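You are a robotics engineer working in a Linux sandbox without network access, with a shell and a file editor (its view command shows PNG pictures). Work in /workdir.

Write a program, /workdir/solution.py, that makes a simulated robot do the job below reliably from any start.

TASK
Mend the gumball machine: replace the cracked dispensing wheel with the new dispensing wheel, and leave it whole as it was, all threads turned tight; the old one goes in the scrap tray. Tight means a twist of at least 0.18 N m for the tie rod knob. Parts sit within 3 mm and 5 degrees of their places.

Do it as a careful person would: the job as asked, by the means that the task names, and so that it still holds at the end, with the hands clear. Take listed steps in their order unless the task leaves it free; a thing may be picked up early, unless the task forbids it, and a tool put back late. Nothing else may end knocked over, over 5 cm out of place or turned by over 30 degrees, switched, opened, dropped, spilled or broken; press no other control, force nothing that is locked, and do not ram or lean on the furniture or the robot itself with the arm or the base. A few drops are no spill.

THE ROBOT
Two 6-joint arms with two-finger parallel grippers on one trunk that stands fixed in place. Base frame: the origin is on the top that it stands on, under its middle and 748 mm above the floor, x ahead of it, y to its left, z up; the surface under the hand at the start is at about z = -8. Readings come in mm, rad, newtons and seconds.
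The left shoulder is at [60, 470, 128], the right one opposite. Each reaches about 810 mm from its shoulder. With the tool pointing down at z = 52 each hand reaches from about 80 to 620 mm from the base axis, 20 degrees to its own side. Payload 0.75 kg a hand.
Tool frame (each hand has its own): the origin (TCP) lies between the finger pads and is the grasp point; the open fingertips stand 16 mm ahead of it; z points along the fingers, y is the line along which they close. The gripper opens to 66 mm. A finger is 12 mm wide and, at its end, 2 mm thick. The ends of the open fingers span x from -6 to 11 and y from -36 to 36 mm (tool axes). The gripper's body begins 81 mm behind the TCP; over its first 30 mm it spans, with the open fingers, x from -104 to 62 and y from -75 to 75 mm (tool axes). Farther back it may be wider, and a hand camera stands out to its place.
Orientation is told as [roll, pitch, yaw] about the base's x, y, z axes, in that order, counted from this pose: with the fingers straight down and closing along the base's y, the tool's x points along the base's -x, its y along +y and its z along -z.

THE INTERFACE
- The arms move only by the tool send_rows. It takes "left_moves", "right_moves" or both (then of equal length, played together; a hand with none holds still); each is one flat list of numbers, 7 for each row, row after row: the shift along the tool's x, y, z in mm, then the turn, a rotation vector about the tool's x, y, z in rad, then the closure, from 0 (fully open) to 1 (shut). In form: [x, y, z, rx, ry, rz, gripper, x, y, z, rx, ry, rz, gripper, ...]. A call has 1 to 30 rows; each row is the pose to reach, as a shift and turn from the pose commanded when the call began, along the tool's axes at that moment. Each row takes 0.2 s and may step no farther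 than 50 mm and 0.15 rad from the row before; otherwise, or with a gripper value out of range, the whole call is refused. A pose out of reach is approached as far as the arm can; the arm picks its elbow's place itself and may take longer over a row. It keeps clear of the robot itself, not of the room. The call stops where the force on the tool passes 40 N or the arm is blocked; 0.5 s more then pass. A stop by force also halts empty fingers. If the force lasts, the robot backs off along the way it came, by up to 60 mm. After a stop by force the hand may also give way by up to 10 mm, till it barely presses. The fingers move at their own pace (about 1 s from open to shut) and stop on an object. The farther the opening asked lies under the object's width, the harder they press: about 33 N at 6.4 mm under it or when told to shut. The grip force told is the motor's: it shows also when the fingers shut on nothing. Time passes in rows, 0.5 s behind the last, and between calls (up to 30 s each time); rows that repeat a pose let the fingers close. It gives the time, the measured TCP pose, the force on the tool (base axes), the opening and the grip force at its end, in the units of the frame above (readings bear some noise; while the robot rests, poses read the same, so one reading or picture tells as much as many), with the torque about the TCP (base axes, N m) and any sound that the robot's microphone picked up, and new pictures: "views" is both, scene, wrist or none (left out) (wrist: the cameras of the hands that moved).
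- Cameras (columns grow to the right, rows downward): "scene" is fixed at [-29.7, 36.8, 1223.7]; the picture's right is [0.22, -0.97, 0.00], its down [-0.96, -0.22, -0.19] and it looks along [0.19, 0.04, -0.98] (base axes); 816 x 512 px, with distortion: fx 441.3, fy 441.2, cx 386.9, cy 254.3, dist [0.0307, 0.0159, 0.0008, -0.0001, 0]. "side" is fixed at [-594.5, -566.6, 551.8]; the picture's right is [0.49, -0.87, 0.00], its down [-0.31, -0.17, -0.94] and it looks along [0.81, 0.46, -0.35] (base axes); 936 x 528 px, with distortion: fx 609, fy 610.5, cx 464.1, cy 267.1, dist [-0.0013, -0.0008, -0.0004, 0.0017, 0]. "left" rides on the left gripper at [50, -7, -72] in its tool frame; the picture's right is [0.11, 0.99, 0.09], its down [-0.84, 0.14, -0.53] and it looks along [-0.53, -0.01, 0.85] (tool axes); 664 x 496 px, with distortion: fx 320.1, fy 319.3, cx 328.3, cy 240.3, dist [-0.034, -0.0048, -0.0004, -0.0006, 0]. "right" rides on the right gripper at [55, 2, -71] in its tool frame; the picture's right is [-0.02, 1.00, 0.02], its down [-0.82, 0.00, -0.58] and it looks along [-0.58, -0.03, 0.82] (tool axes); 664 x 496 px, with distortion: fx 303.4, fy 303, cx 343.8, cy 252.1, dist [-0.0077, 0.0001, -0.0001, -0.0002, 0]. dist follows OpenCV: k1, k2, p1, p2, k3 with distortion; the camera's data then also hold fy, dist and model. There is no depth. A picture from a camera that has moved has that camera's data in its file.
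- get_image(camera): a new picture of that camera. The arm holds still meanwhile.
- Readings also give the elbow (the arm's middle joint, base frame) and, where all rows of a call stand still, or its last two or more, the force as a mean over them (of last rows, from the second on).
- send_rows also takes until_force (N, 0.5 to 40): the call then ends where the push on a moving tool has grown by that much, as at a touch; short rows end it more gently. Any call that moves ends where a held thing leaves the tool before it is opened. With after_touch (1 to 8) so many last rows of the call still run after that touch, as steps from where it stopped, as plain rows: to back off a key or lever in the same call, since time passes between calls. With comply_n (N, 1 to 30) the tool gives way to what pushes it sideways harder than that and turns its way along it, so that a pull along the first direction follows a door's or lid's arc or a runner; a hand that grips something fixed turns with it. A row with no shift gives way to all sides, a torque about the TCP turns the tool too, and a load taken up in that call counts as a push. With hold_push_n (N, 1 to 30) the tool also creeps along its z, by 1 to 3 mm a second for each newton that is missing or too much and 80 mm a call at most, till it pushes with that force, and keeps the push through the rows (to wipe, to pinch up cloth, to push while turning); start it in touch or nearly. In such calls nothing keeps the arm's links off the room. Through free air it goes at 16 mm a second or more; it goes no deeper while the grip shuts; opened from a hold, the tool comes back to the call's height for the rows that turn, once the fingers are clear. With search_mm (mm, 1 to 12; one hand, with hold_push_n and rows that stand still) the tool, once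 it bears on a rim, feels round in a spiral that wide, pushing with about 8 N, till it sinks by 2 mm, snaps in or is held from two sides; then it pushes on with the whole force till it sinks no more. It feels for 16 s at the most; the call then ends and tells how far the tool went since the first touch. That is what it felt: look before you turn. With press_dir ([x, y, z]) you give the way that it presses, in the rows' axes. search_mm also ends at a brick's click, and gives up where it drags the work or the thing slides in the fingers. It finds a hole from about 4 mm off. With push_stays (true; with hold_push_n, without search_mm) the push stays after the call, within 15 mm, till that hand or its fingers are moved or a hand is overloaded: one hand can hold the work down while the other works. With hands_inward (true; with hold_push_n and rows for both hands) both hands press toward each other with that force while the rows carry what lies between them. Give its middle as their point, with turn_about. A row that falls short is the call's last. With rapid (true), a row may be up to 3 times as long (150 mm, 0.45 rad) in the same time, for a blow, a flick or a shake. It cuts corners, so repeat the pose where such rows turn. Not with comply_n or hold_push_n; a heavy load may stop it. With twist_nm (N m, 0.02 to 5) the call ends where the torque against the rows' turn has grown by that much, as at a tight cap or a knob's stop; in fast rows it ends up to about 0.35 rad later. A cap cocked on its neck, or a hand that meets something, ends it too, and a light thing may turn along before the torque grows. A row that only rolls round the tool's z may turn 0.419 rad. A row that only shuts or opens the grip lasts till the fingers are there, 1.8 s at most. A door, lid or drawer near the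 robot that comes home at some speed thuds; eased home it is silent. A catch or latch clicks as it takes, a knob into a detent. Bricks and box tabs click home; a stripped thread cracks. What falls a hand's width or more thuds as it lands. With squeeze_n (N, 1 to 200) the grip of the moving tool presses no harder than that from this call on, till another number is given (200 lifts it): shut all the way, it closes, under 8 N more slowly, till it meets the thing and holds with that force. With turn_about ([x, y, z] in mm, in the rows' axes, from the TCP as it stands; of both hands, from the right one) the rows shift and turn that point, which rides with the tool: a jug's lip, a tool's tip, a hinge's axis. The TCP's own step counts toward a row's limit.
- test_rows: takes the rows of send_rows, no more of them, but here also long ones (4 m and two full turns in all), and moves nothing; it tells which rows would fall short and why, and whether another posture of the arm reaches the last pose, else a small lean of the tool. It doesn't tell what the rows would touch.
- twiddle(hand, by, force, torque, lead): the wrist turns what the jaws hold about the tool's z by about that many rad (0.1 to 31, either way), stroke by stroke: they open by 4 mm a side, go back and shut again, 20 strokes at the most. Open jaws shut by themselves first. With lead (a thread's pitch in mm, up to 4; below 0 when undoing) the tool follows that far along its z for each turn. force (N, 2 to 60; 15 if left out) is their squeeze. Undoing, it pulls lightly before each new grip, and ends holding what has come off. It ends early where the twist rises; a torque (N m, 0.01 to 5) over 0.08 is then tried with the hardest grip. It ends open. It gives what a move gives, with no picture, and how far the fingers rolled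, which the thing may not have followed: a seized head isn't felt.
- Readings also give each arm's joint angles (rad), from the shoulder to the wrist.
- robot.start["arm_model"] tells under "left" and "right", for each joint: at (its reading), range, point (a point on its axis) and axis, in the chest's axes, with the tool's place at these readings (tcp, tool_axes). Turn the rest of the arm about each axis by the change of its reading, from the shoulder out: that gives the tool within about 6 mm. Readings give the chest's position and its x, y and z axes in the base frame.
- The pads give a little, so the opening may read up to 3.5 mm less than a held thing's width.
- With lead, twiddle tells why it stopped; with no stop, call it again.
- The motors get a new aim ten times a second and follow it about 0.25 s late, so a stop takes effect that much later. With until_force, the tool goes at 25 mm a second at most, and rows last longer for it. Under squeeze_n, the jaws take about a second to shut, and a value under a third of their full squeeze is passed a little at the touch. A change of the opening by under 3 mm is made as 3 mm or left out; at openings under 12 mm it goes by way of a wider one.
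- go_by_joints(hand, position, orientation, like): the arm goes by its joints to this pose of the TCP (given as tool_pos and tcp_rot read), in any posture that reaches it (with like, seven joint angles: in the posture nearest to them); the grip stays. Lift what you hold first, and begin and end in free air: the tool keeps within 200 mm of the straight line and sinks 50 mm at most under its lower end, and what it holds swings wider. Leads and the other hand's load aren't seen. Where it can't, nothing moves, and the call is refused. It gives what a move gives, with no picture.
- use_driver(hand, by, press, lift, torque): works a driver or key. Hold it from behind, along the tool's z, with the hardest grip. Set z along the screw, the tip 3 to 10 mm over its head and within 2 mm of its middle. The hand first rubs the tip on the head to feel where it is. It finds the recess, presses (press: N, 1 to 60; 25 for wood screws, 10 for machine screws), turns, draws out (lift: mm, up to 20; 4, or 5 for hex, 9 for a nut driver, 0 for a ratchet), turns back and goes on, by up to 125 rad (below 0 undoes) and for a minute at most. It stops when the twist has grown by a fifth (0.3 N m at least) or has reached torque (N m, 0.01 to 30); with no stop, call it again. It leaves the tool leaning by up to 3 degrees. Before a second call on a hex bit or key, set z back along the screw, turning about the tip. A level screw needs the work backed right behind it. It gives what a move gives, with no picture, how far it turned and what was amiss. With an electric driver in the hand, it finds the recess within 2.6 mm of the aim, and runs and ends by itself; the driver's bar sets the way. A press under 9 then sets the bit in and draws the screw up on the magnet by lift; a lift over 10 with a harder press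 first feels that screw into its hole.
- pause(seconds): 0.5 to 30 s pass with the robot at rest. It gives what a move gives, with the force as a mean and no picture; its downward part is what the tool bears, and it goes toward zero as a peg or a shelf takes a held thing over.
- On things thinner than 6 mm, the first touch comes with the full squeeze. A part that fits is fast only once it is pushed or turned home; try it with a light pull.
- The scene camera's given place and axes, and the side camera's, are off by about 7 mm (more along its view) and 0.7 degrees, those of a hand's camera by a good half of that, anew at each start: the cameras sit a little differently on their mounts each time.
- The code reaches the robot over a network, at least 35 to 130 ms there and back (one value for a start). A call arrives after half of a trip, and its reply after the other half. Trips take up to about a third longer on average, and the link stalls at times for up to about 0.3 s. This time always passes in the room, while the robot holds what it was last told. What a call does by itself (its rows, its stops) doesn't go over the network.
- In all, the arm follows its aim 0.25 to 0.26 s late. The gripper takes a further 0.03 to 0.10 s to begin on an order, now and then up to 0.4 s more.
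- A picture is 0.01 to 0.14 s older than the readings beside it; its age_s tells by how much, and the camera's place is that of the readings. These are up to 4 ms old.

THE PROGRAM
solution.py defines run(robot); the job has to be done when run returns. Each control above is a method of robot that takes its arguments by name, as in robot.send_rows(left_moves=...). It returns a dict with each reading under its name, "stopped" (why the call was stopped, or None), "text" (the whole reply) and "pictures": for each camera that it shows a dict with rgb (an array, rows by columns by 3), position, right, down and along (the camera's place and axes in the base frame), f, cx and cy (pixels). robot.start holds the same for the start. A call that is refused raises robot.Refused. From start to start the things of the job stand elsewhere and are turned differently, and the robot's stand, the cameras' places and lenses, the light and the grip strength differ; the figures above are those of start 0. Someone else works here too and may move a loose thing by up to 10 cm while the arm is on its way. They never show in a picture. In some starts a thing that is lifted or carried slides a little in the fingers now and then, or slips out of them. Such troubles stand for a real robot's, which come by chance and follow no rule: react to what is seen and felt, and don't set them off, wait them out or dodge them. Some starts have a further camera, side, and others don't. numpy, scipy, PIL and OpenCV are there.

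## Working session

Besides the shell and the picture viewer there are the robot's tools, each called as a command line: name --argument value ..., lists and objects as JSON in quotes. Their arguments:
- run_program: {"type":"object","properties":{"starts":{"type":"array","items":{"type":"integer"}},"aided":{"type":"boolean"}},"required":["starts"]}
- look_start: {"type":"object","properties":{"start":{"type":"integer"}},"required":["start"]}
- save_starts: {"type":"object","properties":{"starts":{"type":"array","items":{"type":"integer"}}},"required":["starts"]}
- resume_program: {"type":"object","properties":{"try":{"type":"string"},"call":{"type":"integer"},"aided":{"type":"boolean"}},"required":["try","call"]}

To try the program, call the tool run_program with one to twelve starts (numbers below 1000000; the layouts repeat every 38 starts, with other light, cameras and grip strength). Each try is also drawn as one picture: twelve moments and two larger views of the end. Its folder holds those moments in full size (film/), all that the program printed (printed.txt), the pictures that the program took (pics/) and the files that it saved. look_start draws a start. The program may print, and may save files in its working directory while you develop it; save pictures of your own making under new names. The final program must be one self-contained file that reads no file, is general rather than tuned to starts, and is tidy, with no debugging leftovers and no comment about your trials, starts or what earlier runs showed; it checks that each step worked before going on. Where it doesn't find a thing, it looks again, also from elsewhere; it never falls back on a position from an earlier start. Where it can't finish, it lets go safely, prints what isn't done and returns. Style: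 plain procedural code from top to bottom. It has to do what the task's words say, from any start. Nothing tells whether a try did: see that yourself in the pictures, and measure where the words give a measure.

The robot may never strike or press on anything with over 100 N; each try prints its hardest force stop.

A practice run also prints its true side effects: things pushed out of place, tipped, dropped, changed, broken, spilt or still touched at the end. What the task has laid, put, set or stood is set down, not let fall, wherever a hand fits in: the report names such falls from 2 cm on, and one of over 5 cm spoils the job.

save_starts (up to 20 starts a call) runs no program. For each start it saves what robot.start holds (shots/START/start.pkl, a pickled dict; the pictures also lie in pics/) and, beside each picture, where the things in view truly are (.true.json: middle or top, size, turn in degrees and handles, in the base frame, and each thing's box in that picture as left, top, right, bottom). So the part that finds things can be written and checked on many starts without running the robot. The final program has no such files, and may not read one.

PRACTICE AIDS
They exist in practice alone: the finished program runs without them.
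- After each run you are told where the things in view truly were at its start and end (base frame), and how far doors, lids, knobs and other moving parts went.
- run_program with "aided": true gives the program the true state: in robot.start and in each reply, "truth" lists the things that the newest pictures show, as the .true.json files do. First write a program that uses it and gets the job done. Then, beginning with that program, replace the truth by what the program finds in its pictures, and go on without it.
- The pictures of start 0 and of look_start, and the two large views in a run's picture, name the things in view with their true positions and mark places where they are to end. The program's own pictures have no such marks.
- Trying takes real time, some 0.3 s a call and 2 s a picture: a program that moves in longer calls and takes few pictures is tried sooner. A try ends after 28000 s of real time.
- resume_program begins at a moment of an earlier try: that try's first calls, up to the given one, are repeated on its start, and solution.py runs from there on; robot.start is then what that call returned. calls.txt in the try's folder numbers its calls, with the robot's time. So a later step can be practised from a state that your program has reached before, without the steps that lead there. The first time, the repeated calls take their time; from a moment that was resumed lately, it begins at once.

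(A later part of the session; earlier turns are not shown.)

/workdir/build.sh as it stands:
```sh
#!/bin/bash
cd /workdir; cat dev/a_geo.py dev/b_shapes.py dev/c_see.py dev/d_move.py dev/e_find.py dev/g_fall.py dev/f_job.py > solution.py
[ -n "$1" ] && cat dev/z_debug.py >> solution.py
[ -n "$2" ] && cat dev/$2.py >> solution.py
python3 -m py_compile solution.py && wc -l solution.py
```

```bash
cd /workdir && cat dev/f_job.py
```

```text
# ---------------------------------------------------------------- handling the parts

# Per part, in mm at scale 1: the ledge that the fingertips stay above, the width between them,
# and the tool's lean in rad. The rod is taken with the hand rolled over, so that the camera sees its tip.
GRASPS = {"old wheel": (12, 30, 0.3), "new wheel": (12, 30, 0.3), "globe": (103, 62, 0.45), "lid": (13, 37.5, 0.45),
          "rod": (-21, 30, 1.2)}
# Per part: its height in the machine (the rod's before it is screwed in), and how far above that it
# enters each opening on its way.
SEATS = {"old wheel": (93, [38, 13]), "new wheel": (93, [38, 13]), "globe": (108.5, [10]), "lid": (220.3, [8]),
         "rod": (277, [125.5, 11])}
# Where to try next when a part catches on a rim: along and across the hand's heading.
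PECKS = np.array([(0, 0), (0, 0), (-1, 0), (1, 0), (0, 1), (0, -1), (-2, 0), (2, 0), (1, 1), (-1, -1), (-1, 1),
                  (1, -1), (0, 2), (0, -2)])
ANY_YAW = np.arange(36) * np.pi / 18


def seat_of(name):
    """Where a part sits in the machine; the rod's seat is corrected by where it was seen when it came out."""
    return apply(scaled_pose("machine"), SEATS[name][0] * UP) + (name == "rod") * STATE.get("rod seat", 0)


def stack_up(names):
    STATE["stack"] = names
    for name in names:
        KNOWN[name] = np.r_[seat_of(name), KNOWN["machine"][3:]]


def grasp_pose(name, part, heading, steeper=0.0):
    ledge, _, lean = GRASPS[name]
    axes = hand_axes(heading, lean - steeper, np.pi * (name == "rod"))
    return frame(apply(part, (ledge * KNOWN["machine"][6] + 11) * UP) - axes @ [4, 0, 10], axes)


def backed(pose, back, up):
    return shifted(pose, up * UP - back * level(heading_of(pose)))


def nudged(pose, along_and_across):
    return shifted(pose, turn(heading_of(pose) * UP)[:, :2] @ along_and_across)


def way_off(pose):
    """A near and a far pose by which the hand leaves a grasp: backward if it leans, else straight up."""
    back = np.clip(pose[:3, 2] @ level(heading_of(pose)) / 0.29, 0, 1)
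    return backed(pose, 17 * back, 20 - 14 * back), backed(pose, 35 * back, 45 - 10 * back)


def seat_yaws(name):
    """The yaws at which a part sits in the machine as it did before; any will do for the rod."""
    count = {"new wheel": 3, "rod": 36}.get(name, 1)
    return KNOWN["machine"][5] + STATE["phase"] * (count == 3) + np.arange(count) * 2 * np.pi / count


def choose_approach(hand, name):
    """The heading and steepness at which a part is easiest to take and, if it goes in, to seat."""
    def merit(approach):
        heading, steeper = approach
        pose = grasp_pose(name, pose_of(name), heading, steeper)
        here = min(ease(hand, near) for near in (pose, way_off(pose)[1], shifted(pose, way_out(name) * UP)))
        if name in STATE["stack"] or name in ("rod", "old wheel") or here < -15:
            return 10 * min(here + 15, 0) + here - 50 * abs(steeper)
        above = frame(seat_of(name) + 50 * UP)
        there = max(-30, *(ease(hand, grasp_pose(name, above, heading + yaw - KNOWN[name][5], steeper))
                           for yaw in seat_yaws(name)))
        return min(here, there) + 0.2 * max(here, there) - 50 * abs(steeper)

    headings = polar(hand, KNOWN[name])[0] + np.arange(-12, 13) * 0.15
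    return max(itertools.product(headings, [0] if name == "rod" else [0, 0.25, 0.5, -0.25]), key=merit)


def follow_lid(view):
    """Find the seated lid in a close view; the rod, if it is in, stands in its middle."""
    sight = locate("lid", [view], [5, 5, 1], 20, 0.45)
    if "rod" in STATE["stack"]:
        KNOWN["rod"][:2] = KNOWN["lid"][:2]
    return sight


def check_part(hand, name):
    """From just behind a free part, see whether it is there and refine its pose."""
    view = shoot(hand)
    if name != "rod":
        return recognize(name, view, [KNOWN[name][:2]])
    if name not in STATE["stack"]:
        return locate(name, [view], [4, 4, 3, 0.04, 0.04], 20, 0.35)
    return follow_lid(view) and locate(name, [view], [2, 2, 5], 20, 0.45)


def take(hand, name):
    """Grip a part. Tells whether it was there."""
    width = GRASPS[name][1] * KNOWN[name][6]
    for _ in range(6):
        approach, before = choose_approach(hand, name), KNOWN[name].copy()
        STATE["grip"][hand] = max(0.0, 1 - (width + 22) / 66)
        travel(hand, way_off(grasp_pose(name, pose_of(name), *approach))[1])
        if not check_part(hand, name):
            return False
        change = np.abs(KNOWN[name] - before)
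        if change[:2].max() > 12 or (change[5] > 0.25 and name not in STATE["stack"]):
            continue
        pose = grasp_pose(name, pose_of(name), *approach)
        settle(hand, way_off(pose)[0], 2.0)
        settle(hand, pose, 1.1, 5.0)
        STATE["width"] = set_gap(hand, 0)
        if abs(STATE["width"] - width) < 3:
            STATE["held"][name] = hand, np.linalg.inv(tool(hand))
            STATE["origin"] = KNOWN[name].copy(), way_out(name)
            return True
        set_gap(hand, width + 22)
        move(hand, *way_off(pose), step=10)
    raise Stuck("the %s cannot be gripped" % name)


def find_again(hand, name):
    """Look for a part that is not where it was believed, and return the hand that is to take it."""
    if name not in STATE["stack"]:
        if name == "rod":
            raise Stuck("the tie rod is out of its stand")
        if name == "globe":
            stand_globe_up(hand)
        else:
            search_table(name, [hand], KNOWN[name][6])
        hand = nearer_hand(KNOWN["tray" if name == "old wheel" else name])
    sight_machine(hand)
    return hand


def foot_of(name):
    return apply(scaled_pose(name), -ROD_LENGTH * (name == "rod") * UP)


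def foot_in_hand(hand, name):
    return apply(np.linalg.inv(tool(hand)), foot_of(name))


def way_out(name):
    """How far a part must rise to be clear of what it sits in."""
    if name in STATE["stack"]:
        return SEATS[name][1][0] * KNOWN[name][6] + 15
    return (stand_top() - foot_of(name))[2] + 15 if name == "rod" else 15


def lift(hand, name):
    clear = shifted(tool(hand), way_out(name) * UP)
    if name in STATE["stack"]:
        STATE["stack"].remove(name)
    if not any(move(hand, clear, step=7) for _ in range(2)):
        raise Stuck("the %s does not come free" % name)


def check_grip(name, view, tilt=0.06):
    """Measure how a part lies in the fingers; it may have slid down in them."""
    guesses = [KNOWN[name] - slide * np.eye(9)[2] for slide in (0, 5, 10)]
    return try_guesses(name, view, guesses, [6, 6, 5, tilt, tilt, 0.1 * name.endswith("wheel")], 0.45)


def stand_top():
    return apply(scaled_pose("stand"), 53.3 * UP)


def stand_seat():
    """Where the rod's top is when the rod stands in its stand."""
    return apply(scaled_pose("stand"), 9.5 * UP) + ROD_LENGTH * KNOWN["rod"][6] * UP


def carrying_pose(hand, name, place, yaw):
    """The tool's pose that brings the held part upright to a place."""
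    return frame(place, turn(yaw * UP)) @ np.linalg.inv(pose_of(name)) @ tool(hand)


def choose_yaw(hand, name, place, yaws, rise):
    """The greatest ease with which the held part can be lowered to a place, and the yaw for it."""
    return max((min(ease(hand, carrying_pose(hand, name, place + up * UP, yaw)) for up in (0, rise + 15)), yaw)
               for yaw in yaws)


def hover(hand, name, place, yaw, aside=0.0):
    """Hold the part a little above a place, if need be aside of it, and return the view from there."""
    pose = nudged(carrying_pose(hand, name, place + 17 * UP, yaw), [-abs(aside) / 4, aside])
    travel(hand, pose)
    settle(hand, pose, 6.0)
    return shoot(hand)


def gauge_rod(hand):
    """Measure where the held rod's tip is, against the plain top of its stand. The rod may have swung in the grip."""
    place = stand_top() + ROD_LENGTH * KNOWN["rod"][6] * UP
    hinge = STATE["held"]["rod"][1][1, :2]
    for aside, least in ((14, 0.9), (-14, 0.85), (14, 0.7), (-14, 0.55)):
        view = hover(hand, "rod", place, choose_yaw(hand, "rod", stand_seat(), ANY_YAW, 44)[1], aside)
        before = KNOWN["rod"].copy()
        for swing in (0, 0.08, -0.08, 0.16, -0.16, 0.3, -0.3):
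            KNOWN["rod"][3:5] += swing * hinge
            check_grip("rod", view)
            if locate("rod", [{**view, "detail": "shaft"}], [0, 0, 0, 0.1, 0.1], 14, least, (3, 3, 3)):
                return locate("stand", [view], [6, 6, 1, 0, 0, 0.02], 14, 0.45)
            KNOWN["rod"] = before.copy()
    raise Stuck("the tie rod's tip cannot be made out")


def put(hand, name, target, yaws, mouths, slack, follow=None, descend=lower):
    """Carry the held part over target(), feel it down till it bears, and let go once it is home.

    follow(view) brings the target up to date while the part hovers."""
    top, rod = max(mouths, default=0), name == "rod"
    for peck in PECKS:
        if rod:
            gauge_rod(hand)
        for _ in range(3):
            place = target()
            yaw = choose_yaw(hand, name, place, yaws, top)[1]
            view = hover(hand, name, place + top * UP, yaw, 14 * rod)
            check_grip(name, view, 0 if rod else 0.06)
            if follow:
                follow(view)
            if np.linalg.norm(target() - place) < 12:
                break
        pose = nudged(carrying_pose(hand, name, target(), yaw), 1.8 * peck)
        for height, within in ((16, 3.0), (7, 0.8 if mouths else 3.0)):
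            settle(hand, shifted(pose, (top + height) * UP), within, 5.0, foot_in_hand(hand, name))
        home = descend(hand, pose, mouths) < slack
        if home and (not rod or check_grip(name, {**shoot(hand), "detail": "seated rod"}, 0)):
            let_go_of(name)
            return withdraw(hand)
        settle(hand, shifted(pose, (top + 15) * UP), 6.0, 7.0)
    raise Stuck("the %s does not go into its place" % name)


def withdraw(hand):
    """Open the fingers and leave a part, rising first so as not to brush it."""
    set_gap(hand, STATE["width"] + 22)
    move(hand, shifted(tool(hand), 18 * UP), way_off(tool(hand))[1], step=8)


def transfer(hand, name, deliver, *details):
    """Take a part and deliver it, anew if it has been moved, slips out or does not end up right."""
    for _ in range(7):
        try:
            if take(hand, name):
                lift(hand, name)
                if deliver(hand, name, *details):
                    return
                continue
        except Slipped:
            print("The %s slipped out of the fingers." % name)
            if fell_into_place(hand, name):
                continue
        hand = find_again(hand, name)
        if deliver is onto_table and name not in STATE["stack"]:
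            return
    raise Stuck("the %s does not stay where it belongs" % name)


def fell_into_place(hand, name):
    """Back away from a part that slipped, and tell whether the machine or the stand should have caught it."""
    withdraw(hand)
    if np.linalg.norm(foot_of(name)[:2] - KNOWN["machine"][:2]) < 30:
        STATE["stack"].append(name)
        KNOWN[name][:5] = *seat_of(name), 0, 0
    elif name == "rod":
        KNOWN[name][:5] = *stand_seat(), 0, 0
    return name in STATE["stack"] or name == "rod"


def into_stand(hand, name):
    STATE.setdefault("rod seat", STATE["origin"][0][:3] - seat_of(name))
    depth = 44 * KNOWN["stand"][6]
    put(hand, name, stand_seat, ANY_YAW, [depth], depth - 18)
    return check_part(hand, name)


def onto_table(hand, name, spot):
    put(hand, name, lambda: spot, ANY_YAW, [], 8)
    return check_part(hand, name)


def into_tray(hand, name):
    def follow(view):
        if not locate("tray", [view], LOOKS["tray"][3], 20):
            search_table("tray", [hand], KNOWN["tray"][6])

    put(hand, name, lambda: KNOWN["tray"][:3] + 4 * UP, ANY_YAW, [35], 8, follow)
    check_part(hand, name)
    sight_tray(hand)
    inside = np.abs(apply(np.linalg.inv(scaled_pose("tray")), KNOWN[name][:3]))
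    return (inside < [45, 30, 12]).all()


def lower_rod(hand, pose, mouths):
    """Pass the rod through the lid, draw lid and globe to the machine's axis with it, and set it on the thread."""
    if lower(hand, shifted(pose, 35 * UP), [mouths[0] - 35], 5) > -10:
        return mouths[0]
    pose = shifted(pose, (seat_of("rod") - KNOWN["lid"][:3]) * [1, 1, 0])
    settle(hand, shifted(pose, 14 * UP), 1.0, 5.0, foot_in_hand(hand, "rod"))
    return lower(hand, pose, mouths[1:])


def into_machine(hand, name):
    below = {"lid": "globe", "rod": "lid"}.get(name, "machine")

    def follow(view):
        watch_machine(other(hand), 8)
        if below != "machine":
            KNOWN[below][3:5] = 0
            locate(below, [view], [5, 5, 1], 20, 0.45)

    def target():
        return np.r_[KNOWN[below][:2], seat_of(name)[2]]

    mouths = [mouth * KNOWN[name][6] for mouth in SEATS[name][1]]
    if name != "rod" and choose_yaw(hand, name, target(), seat_yaws(name), mouths[0])[0] < -12:
        # Held as it is, the part cannot be seated; it is taken anew from a better place.
        onto_table(hand, name, find_free_spot(hand, name))
        return False
    slack, descend = (2.0, lower_rod) if name == "rod" else (4.0, lower)
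    put(hand, name, target, seat_yaws(name), mouths, slack, follow, descend)
    STATE["stack"].append(name)
    if name == "rod":
        return True
    seen = locate(name, [shoot(hand)], [5, 5, 3, 0.05, 0.05, 0.2 * (name == "new wheel")], 20)
    off = KNOWN[name][:3] - target()
    turned = np.abs(wrap(KNOWN[name][5] - seat_yaws(name))).min()
    return seen and np.abs(off).max() < 4.5 and np.hypot(*KNOWN[name][3:5]) < 0.05 and turned < 0.06


# ---------------------------------------------------------------- the tie rod's thread

STROKE = 4.4
LEAD = 1.25 / (2 * np.pi)


def knob_pose(hand, out, spin):
    """The tool upright round the knob, which stands out by so many mm."""
    place = KNOWN["lid"][:3] + (28 * KNOWN["lid"][6] + 20 + out) * UP
    return frame(place, hand_axes(polar(hand, place)[0], 0, spin))


def reach_knob(hand, out):
    sight_machine(hand)
    pose = knob_pose(hand, out, 0)
    STATE["grip"][hand] = 0.25
    travel(hand, backed(pose, 55, 12))
    settle(hand, pose, 2.0)


def grip_knob(hand, out, spin):
    """Roll the open hand to a spin, centre it on the machine's axis and shut it on the knob."""
    width = GRASPS["rod"][1] * KNOWN["rod"][6]
    for _ in range(4):
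        roll(hand, spin - STATE["joints"][hand][5] - KNOWN[hand][5])
        if follow_lid(shoot(hand)):
            settle(hand, knob_pose(hand, out, spin), 1.3)
            relax(hand)
            if abs(set_gap(hand, 0) - width) < 3:
                return
            release_knob(hand)
        leave_knob(hand)
        reach_knob(hand, out)
    raise Stuck("the knob cannot be gripped")


def release_knob(hand):
    set_gap(hand, GRASPS["rod"][1] * KNOWN["rod"][6] + 16)


def leave_knob(hand):
    roll(hand, -STATE["joints"][hand][5])
    move(hand, backed(tool(hand), 55, 10), step=15)


def rod_is_free(hand):
    """Pull lightly on the knob and see whether the lid stays behind."""
    def lid_below_tool():
        before = KNOWN["lid"].copy()
        seen = locate("lid", [shoot(hand)], [2, 2, 8], 20, 0.3)
        depth, KNOWN["lid"] = tool(hand)[2, 3] - KNOWN["lid"][2], before
        return depth if seen else np.nan

    pose, first = tool(hand), lid_below_tool()
    move(hand, shifted(pose, 8 * UP), step=3)
    gained = lid_below_tool() - first
    move(hand, pose, step=3)
    return gained > 3


def unscrew(hand):
    reach_knob(hand, 0)
    turned = 0.0
    for stroke in range(20):
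        grip_knob(hand, min(turned * LEAD, 8), STROKE / 2)
        roll(hand, -STROKE, -1.5, twist_nm=0.25 if stroke else 1.0)
        turned += STROKE / 2 - STATE["joints"][hand][5]
        free = turned > 46 and rod_is_free(hand)
        release_knob(hand)
        if free:
            return leave_knob(hand)
    raise Stuck("the tie rod does not come out of its thread")


def tighten(hand):
    """Turn in small steps till the twist is well over what is asked. Returns the twist reached."""
    grip_knob(hand, 0, -1.2)
    twists = []
    for _ in range(20):
        twists.append(roll(hand, 0.06)[hand + "_torque"][2] - STATE["drag"])
        if len(twists) > 1 and min(twists[-2:]) > 0.32:
            break
    release_knob(hand)
    return np.mean(sorted(twists)[-3:])


def screw_in(hand):
    """Turn the rod in till it is tight, and tell whether its thread took."""
    reach_knob(hand, 8)
    drags = []
    for stroke in range(20):
        grip_knob(hand, max(8 - stroke * STROKE * LEAD, 0), -STROKE / 2)
        reply = roll(hand, STROKE, 1.5, 0.3 if stroke < 6 else 0.15, twist_nm=0.2)
        free = stroke == 2 and rod_is_free(hand)
        release_knob(hand)
        if free:
            leave_knob(hand)
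            return False
        if not reply["stopped"]:
            drags.append(reply[hand + "_torque"][2])
        elif len(drags) > 3:
            STATE["drag"] = np.median(drags)
            if tighten(hand) > 0.22:
                break
    else:
        raise Stuck("the tie rod does not come tight")
    leave_knob(hand)
    stack_up(STATE["stack"])
    KNOWN["rod"][2] -= 4
    if check_part(hand, "rod") and KNOWN["rod"][2] - KNOWN["lid"][2] > 50 * KNOWN["rod"][6] + 3:
        raise Stuck("the knob is tight but does not bear on the lid")
    return True


# ---------------------------------------------------------------- the job

def mend(todo):
    """Do the job, striking each stage off todo when it is done."""
    calibrate()
    scale = KNOWN["machine"][6]
    search_table("tray", HANDS[::-1], 1.0)
    fitter = nearer_hand(KNOWN["tray"])
    opener = other(fitter)
    search_table("new wheel", [fitter], scale)
    search_table("stand", [opener], scale)

    unscrew(nearer_hand(KNOWN["machine"]))
    sight_machine(opener)
    transfer(opener, "rod", into_stand)
    for name in ("lid", "globe"):
        transfer(opener, name, onto_table, find_free_spot(opener, name))
    todo.pop(0)

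    sight_tray(fitter)
    sight_machine(fitter)
    if not recognize("old wheel", shoot(fitter), [KNOWN["old wheel"][:2]]):
        raise Stuck("the cracked wheel cannot be made out")
    STATE["phase"] = KNOWN["old wheel"][5] - KNOWN["machine"][5]
    transfer(fitter, "old wheel", into_tray)
    todo.pop(0)

    for name in ("new wheel", "globe", "lid"):
        sight_machine(nearer_hand(KNOWN[name]))
        transfer(nearer_hand(KNOWN[name]), name, into_machine)
        todo.pop(0)

    for _ in range(3):
        sight_machine(opener)
        transfer(opener, "rod", into_machine)
        if screw_in(nearer_hand(KNOWN["machine"])):
            return
    raise Stuck("the tie rod's thread does not take")


def put_back(hand):
    """Return a held part to where it was taken from."""
    for name in held_by(hand):
        origin, rise = STATE["origin"]
        put(hand, name, lambda: origin[:3], [origin[5]], [rise - 15], 8)


def let_go(hand):
    """Open shut fingers, having lowered what they hold till something bears it."""
    for name in held_by(hand):
        drop = foot_of(name)[2] - STATE["table"]
        lower(hand, shifted(tool(hand), -drop * UP), np.arange(10, drop, 10))
        let_go_of(name)
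    if STATE["grip"][hand] == 1:
        set_gap(hand, STATE["reading"][hand + "_finger_gap"] + 20)


def back_away(hand):
    if clearance(apply(tool(hand), GRIPPER)) < 5:
        leave_knob(hand)


def run(robot):
    KNOWN.clear()
    STATE.clear()
    STATE.update(robot=robot, mount={}, held={}, stack=[], phase=0.0,
                 grip=dict.fromkeys(HANDS, 0.0), lead={hand: np.zeros(6) for hand in HANDS},
                 squint={hand: np.zeros(2) for hand in HANDS})
    load_arms(robot.start)
    todo = ["opening the machine", "scrapping the cracked wheel", "fitting the new wheel", "putting the globe back",
            "putting the lid back", "screwing the tie rod tight"]
    try:
        mend(todo)
        print("The machine is mended.")
    except (Stuck, robot.Refused) as trouble:
        print("Stopped: %s. Not done: %s." % (trouble, ", ".join(todo)))
    for hand in HANDS:
        for step in (put_back, let_go, back_away, rest):
            with contextlib.suppress(Stuck, Slipped, robot.Refused):
                step(hand)
```

```bash
cd /workdir && ./build.sh debug && cat dev/z_debug.py
```

```text
1735 solution.py


# ================================================================ DEBUG (dev builds only)
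import pickle as _pickle, traceback as _tb, copy as _copy, time as _time
np.set_printoptions(precision=2, suppress=True, linewidth=220)
_D = {"depth": 0, "n": 0, "truth": {}, "calls": 0, "quiet": 0}
_TRUE = {"old wheel": "cracked dispensing wheel", "new wheel": "new dispensing wheel", "globe": "machine globe", "lid": "machine lid", "rod": "tie rod knob", "tray": "scrap tray"}
_MID = {"old wheel": 16.4, "new wheel": 16.4, "globe": 60.5, "lid": 14, "rod": -77, "tray": 17}


def _log(*a):
    with open("log.txt", "a") as f:
        print("%6.1f #%d" % (STATE.get("reading", {}).get("clock", 0), _D["calls"]), "  " * _D["depth"], *a, file=f)


def _short(x):
    if isinstance(x, dict):
        return "sight(%.2f n%d)" % (x.get("agreement", -1), x["count"]) if "pairs" in x else "v%s" % x.get("id") if "rgb" in x else "{}"
    if isinstance(x, np.ndarray) and x.shape == (4, 4):
        return "P%s h%.2f l%.2f" % (x[:3, 3].round(1), heading_of(x), np.arccos(np.clip(-x[2, 2], -1, 1)))
    if isinstance(x, (list, tuple)) and len(x) and isinstance(x[0], dict):
        return ",".join(map(_short, x))
    if isinstance(x, float):
        return "%.2f" % x
    return "" if callable(x) or isinstance(x, (list, tuple)) or (isinstance(x, np.ndarray) and x.size > 9) else str(x)


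def _versus(name):
    if name not in KNOWN:
        return ""
    p = np.r_[pack(pose_of(name)), KNOWN[name][6:]]; p[3:6] = np.degrees(p[3:6])
    t = _D["truth"].get(_TRUE.get(name))
    out = "[%.1f %.1f %.1f | %.1f %.1f %.1f | %.3f %.2f %.2f]" % tuple(p)
    if t:
        out += " ERR %s yaw %s tilt %s" % ((apply(scaled_pose(name), _MID[name] * UP) - t["centre"]).round(1), t["yaw"], t.get("tilt"))
    return out


def _wrap(fname, enter=True, thing=None, quiet=False):
    inner = globals()[fname]

    def outer(*a, **k):
        head = "%s(%s)" % (fname, " ".join(map(_short, a)))
        mute = _D["quiet"]
        if enter and not mute:
            _log(head)
        _D["depth"] += enter; _D["quiet"] += quiet
        try:
            r = inner(*a, **k)
        finally:
            _D["depth"] -= enter; _D["quiet"] -= quiet
        if not mute and (not enter or r is not None):
            _log(fname if enter else head, "->", _short(r), _versus(a[thing]) if thing is not None else _versus("machine") if fname == "watch_machine" else "")
        return r
    globals()[fname] = outer


for _f in "calibrate search sight_machine sight_tray gauge_rod find_free_spot take find_again find_globe shift_globe stand_globe_up lift put transfer fell_into_place into_stand onto_table into_tray into_machine unscrew screw_in tighten rod_is_free lower_rod lower grip_knob travel settle".split():
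    if _f in globals():
        _wrap(_f)
_fit_bands = fit_bands


def fit_bands(view, postures):
    score, p = _fit_bands(view, postures); t = _D["truth"].get("machine globe", {})
    _log("fit_bands v%s" % view["id"], p, "%.2f" % score, t.get("centre"), t.get("tilt"))
    return score, p


_wrap("watch_machine", False, None, True); _wrap("locate", False, 0); _wrap("recognize", False, 0, True)


def _snapshot():
    return _copy.deepcopy({"KNOWN": KNOWN, "STATE": {k: ({a: b for a, b in v.items() if a != "pictures"} if k == "reading" else v) for k, v in STATE.items() if k != "robot"}})


class _Robot:
    def __init__(self, robot):
        self.robot, self.start, self.Refused = robot, robot.start, robot.Refused

    def get_image(self, camera):
        r = self.robot.get_image(camera=camera); _D["calls"] += 1; _D["n"] += 1
        _D["truth"] = {t["name"]: t for t in r.get("truth", [])}
        p = dict(r["pictures"][camera]); p["rgb"] = cv2.imencode(".jpg", np.ascontiguousarray(p["rgb"]), [1, 97, cv2.IMWRITE_JPEG_SAMPLING_FACTOR, cv2.IMWRITE_JPEG_SAMPLING_FACTOR_444])[1]
        with open("views.pkl", "ab") as f:
            _pickle.dump({"id": _D["calls"], "hand": camera, "pic": p, "truth": _D["truth"], **_snapshot()}, f)
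        return r

    def send_rows(self, **k):
        r = self.robot.send_rows(**k); _D["calls"] += 1
        h = "left" if "left_moves" in k else "right"; note(r)
        extra = [l[:200] for l in r["text"].split("\n") if not l.startswith(("left_", "right_", "clock", "chest", "truth", "stops so far")) and "joints allow" not in l]
        _log(". %s n%d %s F%s T%s gap %.1f gf %.0f" % (h[0], len(k[h + "_moves"]) // 7, _short(tool(h)), r[h + "_ft_force"], r[h + "_torque"], r[h + "_finger_gap"], r[h + "_grasp_force"]), "!! %s" % extra if extra else "")
        return r


_shoot = shoot


def shoot(hand):
    v = _shoot(hand); v["id"] = _D["calls"]
    return v


_calibrate = calibrate


def calibrate():
    _calibrate()
    for h in HANDS:
        _log("CAL", h, KNOWN[h] * np.r_[[1e3] * 6, 1, 1, 1, [1e3] * 3])
    _log("CAL machine", _versus("machine"), "lid", _versus("lid"))


_run = run


def run(robot):
    try:
        _run(_Robot(robot))
    except Exception:
        _log(_tb.format_exc()); print("CRASH", _tb.format_exc()[-400:])
    _log("END cpu %.0f" % _time.process_time())
```

run_program --starts '[84,96,89,105,78,81,92,93,99,101,104,109]' --aided true

```text
start 84: the program ran to its end; ended at 497 s after 340 calls; force stops 0; side effects: gum globe on the floor; picture: runs/031_start84/film.png
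truly, at the start (base frame, mm): new dispensing wheel middle [40.0, -273.0, 4.0], turned -39.0 degrees; machine globe middle [195.0, -23.0, 140.0], turned -96.0 degrees; machine lid middle [195.0, -23.0, 198.0], turned -96.0 degrees; tie rod knob middle [195.0, -23.0, 162.0], turned -96.0 degrees; cracked dispensing wheel middle [195.0, -23.0, 87.0], turned -96.0 degrees; gum scrap top [236.0, -294.0, -6.0], turned -81.0 degrees; scrap tray middle [236.0, -294.0, 9.0], turned -81.0 degrees; machine leaflet middle [421.0, -151.0, 124.0], turned -86.0 degrees; machine body middle [190.0, -22.0, 48.0], turned -96.0 degrees
truly, at the end (base frame, mm): new dispensing wheel middle [194.0, -24.0, 87.0], turned -96.0 degrees; machine globe middle [239.0, 10.0, -700.0], turned -97.0 degrees; machine lid middle [308.0, 136.0, 3.0], turned -70.0 degrees; tie rod knob middle [180.0, 293.0, 68.0], turned 128.0 degrees; cracked dispensing wheel middle [238.0, -291.0, 9.0], turned -118.0 degrees; gum scrap top [236.0, -294.0, -6.0], turned -81.0 degrees; scrap tray middle [236.0, -294.0, 9.0], turned -81.0 degrees; machine body middle [190.0, -23.0, 48.0], turned -96.0 degrees; machine leaflet middle [421.0, -151.0, 124.0], turned -86.0 degrees
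The globe slipped out of the fingers.
Stopped: the globe is nowhere to be seen. Not done: putting the globe back, putting the lid back, screwing the tie rod tight.

start 96: the program ran to its end; ended at 37 s after 28 calls; force stops 0; side effects: none; picture: runs/031_start96/film.png
truly, at the start (base frame, mm): new dispensing wheel middle [142.0, -109.0, 11.0], turned -126.0 degrees; machine globe middle [180.0, 14.0, 152.0], turned -89.0 degrees; machine lid middle [180.0, 14.0, 214.0], turned -89.0 degrees; tie rod knob middle [180.0, 14.0, 176.0], turned -89.0 degrees; cracked dispensing wheel middle [179.0, 14.0, 97.0], turned -89.0 degrees; gum scrap top [181.0, -263.0, -1.0], turned -105.0 degrees; machine leaflet middle [410.0, -277.0, 123.0], turned -82.0 degrees; scrap tray middle [181.0, -263.0, 13.0], turned -105.0 degrees; machine body middle [175.0, 14.0, 56.0], turned -89.0 degrees
truly, at the end (base frame, mm): new dispensing wheel middle [142.0, -109.0, 11.0], turned -126.0 degrees; machine globe middle [180.0, 14.0, 152.0], turned -89.0 degrees; machine lid middle [180.0, 14.0, 214.0], turned -89.0 degrees; tie rod knob middle [180.0, 14.0, 176.0], turned -89.0 degrees; cracked dispensing wheel middle [179.0, 14.0, 97.0], turned -89.0 degrees; gum scrap top [181.0, -263.0, -1.0], turned -105.0 degrees; scrap tray middle [181.0, -263.0, 13.0], turned -105.0 degrees; machine leaflet middle [410.0, -277.0, 123.0], turned -82.0 degrees; machine body middle [175.0, 14.0, 56.0], turned -89.0 degrees
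Stopped: the left hand cannot see the machine well enough. Not done: opening the machine, scrapping the cracked wheel, fitting the new wheel, putting the globe back, putting the lid back, screwing the tie rod tight.

start 89: the program ran to its end; ended at 641 s after 482 calls; force stops 0; side effects: none; picture: runs/031_start89/film.png
truly, at the start (base frame, mm): new dispensing wheel middle [178.0, -137.0, 5.0], turned 77.0 degrees; machine globe middle [185.0, 35.0, 140.0], turned -91.0 degrees; machine lid middle [185.0, 35.0, 199.0], turned -91.0 degrees; tie rod knob middle [185.0, 35.0, 162.0], turned -91.0 degrees; cracked dispensing wheel middle [184.0, 35.0, 87.0], turned -91.0 degrees; gum scrap top [30.0, -230.0, -6.0], turned 110.0 degrees; machine leaflet middle [506.0, -234.0, 128.0], turned -84.0 degrees; machine body middle [180.0, 36.0, 48.0], turned -91.0 degrees; scrap tray middle [30.0, -230.0, 8.0], turned 110.0 degrees
truly, at the end (base frame, mm): new dispensing wheel middle [185.0, 37.0, 87.0], turned 29.0 degrees; machine globe middle [184.0, 37.0, 140.0], turned -91.0 degrees; machine lid middle [184.0, 36.0, 199.0], turned -88.0 degrees; tie rod knob middle [185.0, 36.0, 162.0], turned -79.0 degrees; cracked dispensing wheel middle [28.0, -228.0, 9.0], turned -69.0 degrees; gum scrap top [30.0, -230.0, -6.0], turned 110.0 degrees; scrap tray middle [30.0, -230.0, 8.0], turned 110.0 degrees; machine body middle [180.0, 37.0, 48.0], turned -91.0 degrees
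The machine is mended.

start 105: the program ran to its end; ended at 653 s after 472 calls; force stops 0; side effects: none; picture: runs/031_start105/film.png
truly, at the start (base frame, mm): new dispensing wheel middle [5.0, -156.0, 5.0], turned 6.0 degrees; machine globe middle [160.0, 10.0, 142.0], turned -94.0 degrees; machine lid middle [160.0, 10.0, 201.0], turned -94.0 degrees; tie rod knob middle [160.0, 10.0, 164.0], turned -94.0 degrees; cracked dispensing wheel middle [160.0, 10.0, 89.0], turned -94.0 degrees; gum scrap top [183.0, -253.0, -5.0], turned -98.0 degrees; machine leaflet middle [461.0, -148.0, 130.0], turned -81.0 degrees; scrap tray middle [183.0, -253.0, 9.0], turned -98.0 degrees
truly, at the end (base frame, mm): new dispensing wheel middle [164.0, 9.0, 89.0], turned 26.0 degrees; machine globe middle [163.0, 9.0, 142.0], turned -96.0 degrees; machine lid middle [162.0, 9.0, 201.0], turned -93.0 degrees; tie rod knob middle [163.0, 9.0, 164.0], turned 110.0 degrees; cracked dispensing wheel middle [183.0, -251.0, 10.0], turned -110.0 degrees; gum scrap top [183.0, -253.0, -5.0], turned -98.0 degrees; scrap tray middle [183.0, -253.0, 9.0], turned -98.0 degrees; machine body middle [158.0, 9.0, 49.0], turned -94.0 degrees
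The old wheel slipped out of the fingers.
The machine is mended.

start 78: the program ran to its end; ended at 669 s after 507 calls; force stops 0; side effects: none; picture: runs/031_start78/film.png
truly, at the start (base frame, mm): new dispensing wheel middle [12.0, -236.0, 13.0], turned -140.0 degrees; machine globe middle [201.0, -22.0, 153.0], turned -96.0 degrees; machine lid middle [201.0, -22.0, 214.0], turned -96.0 degrees; tie rod knob middle [201.0, -22.0, 176.0], turned -96.0 degrees; cracked dispensing wheel middle [201.0, -22.0, 99.0], turned -96.0 degrees; gum scrap top [254.0, -279.0, 2.0], turned -80.0 degrees; scrap tray middle [254.0, -279.0, 16.0], turned -80.0 degrees; machine leaflet middle [535.0, -266.0, 121.0], turned -97.0 degrees; machine body middle [196.0, -21.0, 58.0], turned -96.0 degrees
truly, at the end (base frame, mm): new dispensing wheel middle [199.0, -22.0, 99.0], turned 143.0 degrees; machine globe middle [198.0, -22.0, 153.0], turned -100.0 degrees; machine lid middle [199.0, -22.0, 214.0], turned -96.0 degrees; tie rod knob middle [199.0, -22.0, 176.0], turned 135.0 degrees; cracked dispensing wheel middle [256.0, -278.0, 17.0], turned -120.0 degrees; gum scrap top [254.0, -279.0, 2.0], turned -80.0 degrees; scrap tray middle [254.0, -279.0, 16.0], turned -80.0 degrees; machine body middle [194.0, -21.0, 58.0], turned -97.0 degrees
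The machine is mended.

start 81: the program ran to its end; ended at 682 s after 506 calls; force stops 0; side effects: none; picture: runs/031_start81/film.png
truly, at the start (base frame, mm): new dispensing wheel middle [30.0, -311.0, 7.0], turned -4.0 degrees; machine globe middle [170.0, -22.0, 158.0], turned -83.0 degrees; machine lid middle [170.0, -22.0, 224.0], turned -83.0 degrees; tie rod knob middle [170.0, -22.0, 183.0], turned -83.0 degrees; cracked dispensing wheel middle [170.0, -22.0, 99.0], turned -83.0 degrees; gum scrap top [229.0, -268.0, -5.0], turned -90.0 degrees; machine leaflet middle [433.0, -250.0, 125.0], turned -75.0 degrees; scrap tray middle [229.0, -268.0, 8.0], turned -90.0 degrees; machine body middle [165.0, -22.0, 55.0], turned -83.0 degrees
truly, at the end (base frame, mm): new dispensing wheel middle [171.0, -24.0, 99.0], turned -85.0 degrees; machine globe middle [171.0, -22.0, 158.0], turned -83.0 degrees; machine lid middle [171.0, -23.0, 224.0], turned -87.0 degrees; tie rod knob middle [172.0, -23.0, 183.0], turned 111.0 degrees; cracked dispensing wheel middle [228.0, -262.0, 11.0], turned -111.0 degrees; gum scrap top [229.0, -268.0, -5.0], turned -90.0 degrees; scrap tray middle [229.0, -268.0, 8.0], turned -90.0 degrees; machine body middle [166.0, -23.0, 55.0], turned -85.0 degrees; machine leaflet middle [433.0, -250.0, 125.0], turned -75.0 degrees
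The machine is mended.

start 92: the program ran to its end; ended at 689 s after 487 calls; force stops 0; side effects: none; picture: runs/031_start92/film.png
truly, at the start (base frame, mm): new dispensing wheel middle [81.0, -197.0, 13.0], turned -18.0 degrees; machine globe middle [188.0, -8.0, 159.0], turned -74.0 degrees; machine lid middle [188.0, -8.0, 221.0], turned -74.0 degrees; tie rod knob middle [188.0, -8.0, 182.0], turned -74.0 degrees; cracked dispensing wheel middle [188.0, -8.0, 102.0], turned -74.0 degrees; gum scrap top [223.0, -235.0, 2.0], turned -98.0 degrees; scrap tray middle [223.0, -235.0, 16.0], turned -98.0 degrees; machine leaflet middle [536.0, -185.0, 130.0], turned -103.0 degrees; machine body middle [184.0, -10.0, 60.0], turned -74.0 degrees
truly, at the end (base frame, mm): new dispensing wheel middle [188.0, -7.0, 102.0], turned 46.0 degrees; machine globe middle [188.0, -7.0, 159.0], turned -75.0 degrees; machine lid middle [188.0, -6.0, 221.0], turned -74.0 degrees; tie rod knob middle [188.0, -7.0, 182.0], turned 55.0 degrees; cracked dispensing wheel middle [224.0, -233.0, 17.0], turned -90.0 degrees; gum scrap top [223.0, -235.0, 2.0], turned -98.0 degrees; scrap tray middle [223.0, -235.0, 16.0], turned -98.0 degrees; machine body middle [183.0, -8.0, 60.0], turned -74.0 degrees
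The machine is mended.

start 93: the program ran to its end; ended at 710 s after 507 calls; force stops 0; side effects: none; picture: runs/031_start93/film.png
truly, at the start (base frame, mm): new dispensing wheel middle [75.0, -295.0, 9.0], turned -79.0 degrees; machine globe middle [186.0, -59.0, 153.0], turned -89.0 degrees; machine lid middle [186.0, -59.0, 216.0], turned -89.0 degrees; tie rod knob middle [186.0, -59.0, 177.0], turned -89.0 degrees; cracked dispensing wheel middle [186.0, -59.0, 97.0], turned -89.0 degrees; gum scrap top [257.0, -300.0, -3.0], turned -89.0 degrees; scrap tray middle [257.0, -300.0, 11.0], turned -89.0 degrees; machine leaflet middle [512.0, -236.0, 120.0], turned -96.0 degrees; machine body middle [181.0, -59.0, 55.0], turned -89.0 degrees
truly, at the end (base frame, mm): new dispensing wheel middle [186.0, -59.0, 97.0], turned -89.0 degrees; machine globe middle [187.0, -57.0, 153.0], turned -85.0 degrees; machine lid middle [186.0, -57.0, 216.0], turned -92.0 degrees; tie rod knob middle [187.0, -58.0, 177.0], turned 82.0 degrees; cracked dispensing wheel middle [261.0, -298.0, 13.0], turned -120.0 degrees; gum scrap top [257.0, -300.0, -3.0], turned -89.0 degrees; scrap tray middle [257.0, -300.0, 11.0], turned -89.0 degrees; machine body middle [181.0, -58.0, 55.0], turned -89.0 degrees
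The machine is mended.

start 99: the program ran to its end; ended at 646 s after 472 calls; force stops 0; side effects: none; picture: runs/031_start99/film.png
truly, at the start (base frame, mm): new dispensing wheel middle [40.0, -127.0, 11.0], turned -88.0 degrees; machine globe middle [207.0, 70.0, 141.0], turned -102.0 degrees; machine lid middle [207.0, 70.0, 198.0], turned -102.0 degrees; tie rod knob middle [207.0, 70.0, 163.0], turned -102.0 degrees; cracked dispensing wheel middle [206.0, 70.0, 90.0], turned -102.0 degrees; gum scrap top [219.0, -195.0, 1.0], turned -100.0 degrees; machine leaflet middle [427.0, -163.0, 126.0], turned -84.0 degrees; machine body middle [202.0, 71.0, 52.0], turned -102.0 degrees; scrap tray middle [219.0, -195.0, 16.0], turned -100.0 degrees
truly, at the end (base frame, mm): new dispensing wheel middle [203.0, 67.0, 90.0], turned -104.0 degrees; machine globe middle [204.0, 69.0, 141.0], turned -104.0 degrees; machine lid middle [204.0, 69.0, 198.0], turned -105.0 degrees; tie rod knob middle [204.0, 68.0, 163.0], turned 71.0 degrees; cracked dispensing wheel middle [219.0, -195.0, 15.0], turned -119.0 degrees; gum scrap top [219.0, -195.0, 1.0], turned -100.0 degrees; scrap tray middle [219.0, -195.0, 16.0], turned -100.0 degrees; machine body middle [200.0, 69.0, 52.0], turned -105.0 degrees; machine leaflet middle [427.0, -163.0, 126.0], turned -84.0 degrees
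The machine is mended.

start 101: the program ran to its end; ended at 674 s after 494 calls; force stops 0; side effects: none; picture: runs/031_start101/film.png
truly, at the start (base frame, mm): new dispensing wheel middle [79.0, -202.0, 7.0], turned -85.0 degrees; machine globe middle [182.0, 25.0, 155.0], turned -93.0 degrees; machine lid middle [182.0, 25.0, 219.0], turned -93.0 degrees; tie rod knob middle [182.0, 25.0, 179.0], turned -93.0 degrees; cracked dispensing wheel middle [181.0, 25.0, 97.0], turned -93.0 degrees; gum scrap top [262.0, -245.0, -4.0], turned -90.0 degrees; machine leaflet middle [454.0, -186.0, 133.0], turned -80.0 degrees; scrap tray middle [262.0, -245.0, 10.0], turned -90.0 degrees; machine body middle [176.0, 26.0, 54.0], turned -93.0 degrees
truly, at the end (base frame, mm): new dispensing wheel middle [180.0, 25.0, 97.0], turned -93.0 degrees; machine globe middle [181.0, 26.0, 155.0], turned -94.0 degrees; machine lid middle [182.0, 26.0, 219.0], turned -91.0 degrees; tie rod knob middle [182.0, 25.0, 179.0], turned -129.0 degrees; cracked dispensing wheel middle [264.0, -244.0, 11.0], turned -120.0 degrees; gum scrap top [262.0, -245.0, -4.0], turned -90.0 degrees; scrap tray middle [262.0, -245.0, 10.0], turned -90.0 degrees; machine body middle [176.0, 26.0, 54.0], turned -93.0 degrees; machine leaflet middle [454.0, -186.0, 133.0], turned -80.0 degrees
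The machine is mended.

start 104: the program ran to its end; ended at 683 s after 504 calls; force stops 0; side effects: none; picture: runs/031_start104/film.png
truly, at the start (base frame, mm): new dispensing wheel middle [98.0, -224.0, 10.0], turned 97.0 degrees; machine globe middle [187.0, 0.0, 150.0], turned -78.0 degrees; machine lid middle [187.0, 0.0, 210.0], turned -78.0 degrees; tie rod knob middle [187.0, 0.0, 173.0], turned -78.0 degrees; cracked dispensing wheel middle [187.0, 0.0, 95.0], turned -78.0 degrees; gum scrap top [232.0, -263.0, -1.0], turned -80.0 degrees; machine leaflet middle [505.0, -227.0, 127.0], turned -87.0 degrees; scrap tray middle [232.0, -263.0, 13.0], turned -80.0 degrees; machine body middle [183.0, -1.0, 55.0], turned -78.0 degrees
truly, at the end (base frame, mm): new dispensing wheel middle [191.0, -3.0, 95.0], turned 39.0 degrees; machine globe middle [190.0, -2.0, 150.0], turned -80.0 degrees; machine lid middle [190.0, -2.0, 210.0], turned -78.0 degrees; tie rod knob middle [191.0, -2.0, 173.0], turned 115.0 degrees; cracked dispensing wheel middle [232.0, -263.0, 14.0], turned -100.0 degrees; gum scrap top [232.0, -263.0, -1.0], turned -80.0 degrees; scrap tray middle [232.0, -263.0, 13.0], turned -80.0 degrees; machine body middle [186.0, -3.0, 55.0], turned -81.0 degrees
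The machine is mended.

start 109: the program ran to its end; ended at 646 s after 481 calls; force stops 0; side effects: none; picture: runs/031_start109/film.png
truly, at the start (base frame, mm): new dispensing wheel middle [45.0, -190.0, 13.0], turned 94.0 degrees; machine globe middle [147.0, 4.0, 159.0], turned -81.0 degrees; machine lid middle [147.0, 4.0, 222.0], turned -81.0 degrees; tie rod knob middle [147.0, 4.0, 183.0], turned -81.0 degrees; cracked dispensing wheel middle [147.0, 4.0, 102.0], turned -81.0 degrees; gum scrap top [177.0, -280.0, 2.0], turned -89.0 degrees; machine leaflet middle [424.0, -210.0, 137.0], turned -97.0 degrees; scrap tray middle [177.0, -280.0, 16.0], turned -89.0 degrees
truly, at the end (base frame, mm): new dispensing wheel middle [147.0, 1.0, 102.0], turned 39.0 degrees; machine globe middle [148.0, 3.0, 159.0], turned -81.0 degrees; machine lid middle [148.0, 3.0, 222.0], turned -85.0 degrees; tie rod knob middle [147.0, 2.0, 183.0], turned -179.0 degrees; cracked dispensing wheel middle [174.0, -280.0, 17.0], turned -101.0 degrees; gum scrap top [177.0, -280.0, 2.0], turned -89.0 degrees; scrap tray middle [177.0, -280.0, 16.0], turned -89.0 degrees; machine body middle [142.0, 1.0, 60.0], turned -81.0 degrees; machine leaflet middle [424.0, -210.0, 137.0], turned -97.0 degrees
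The machine is mended.
```

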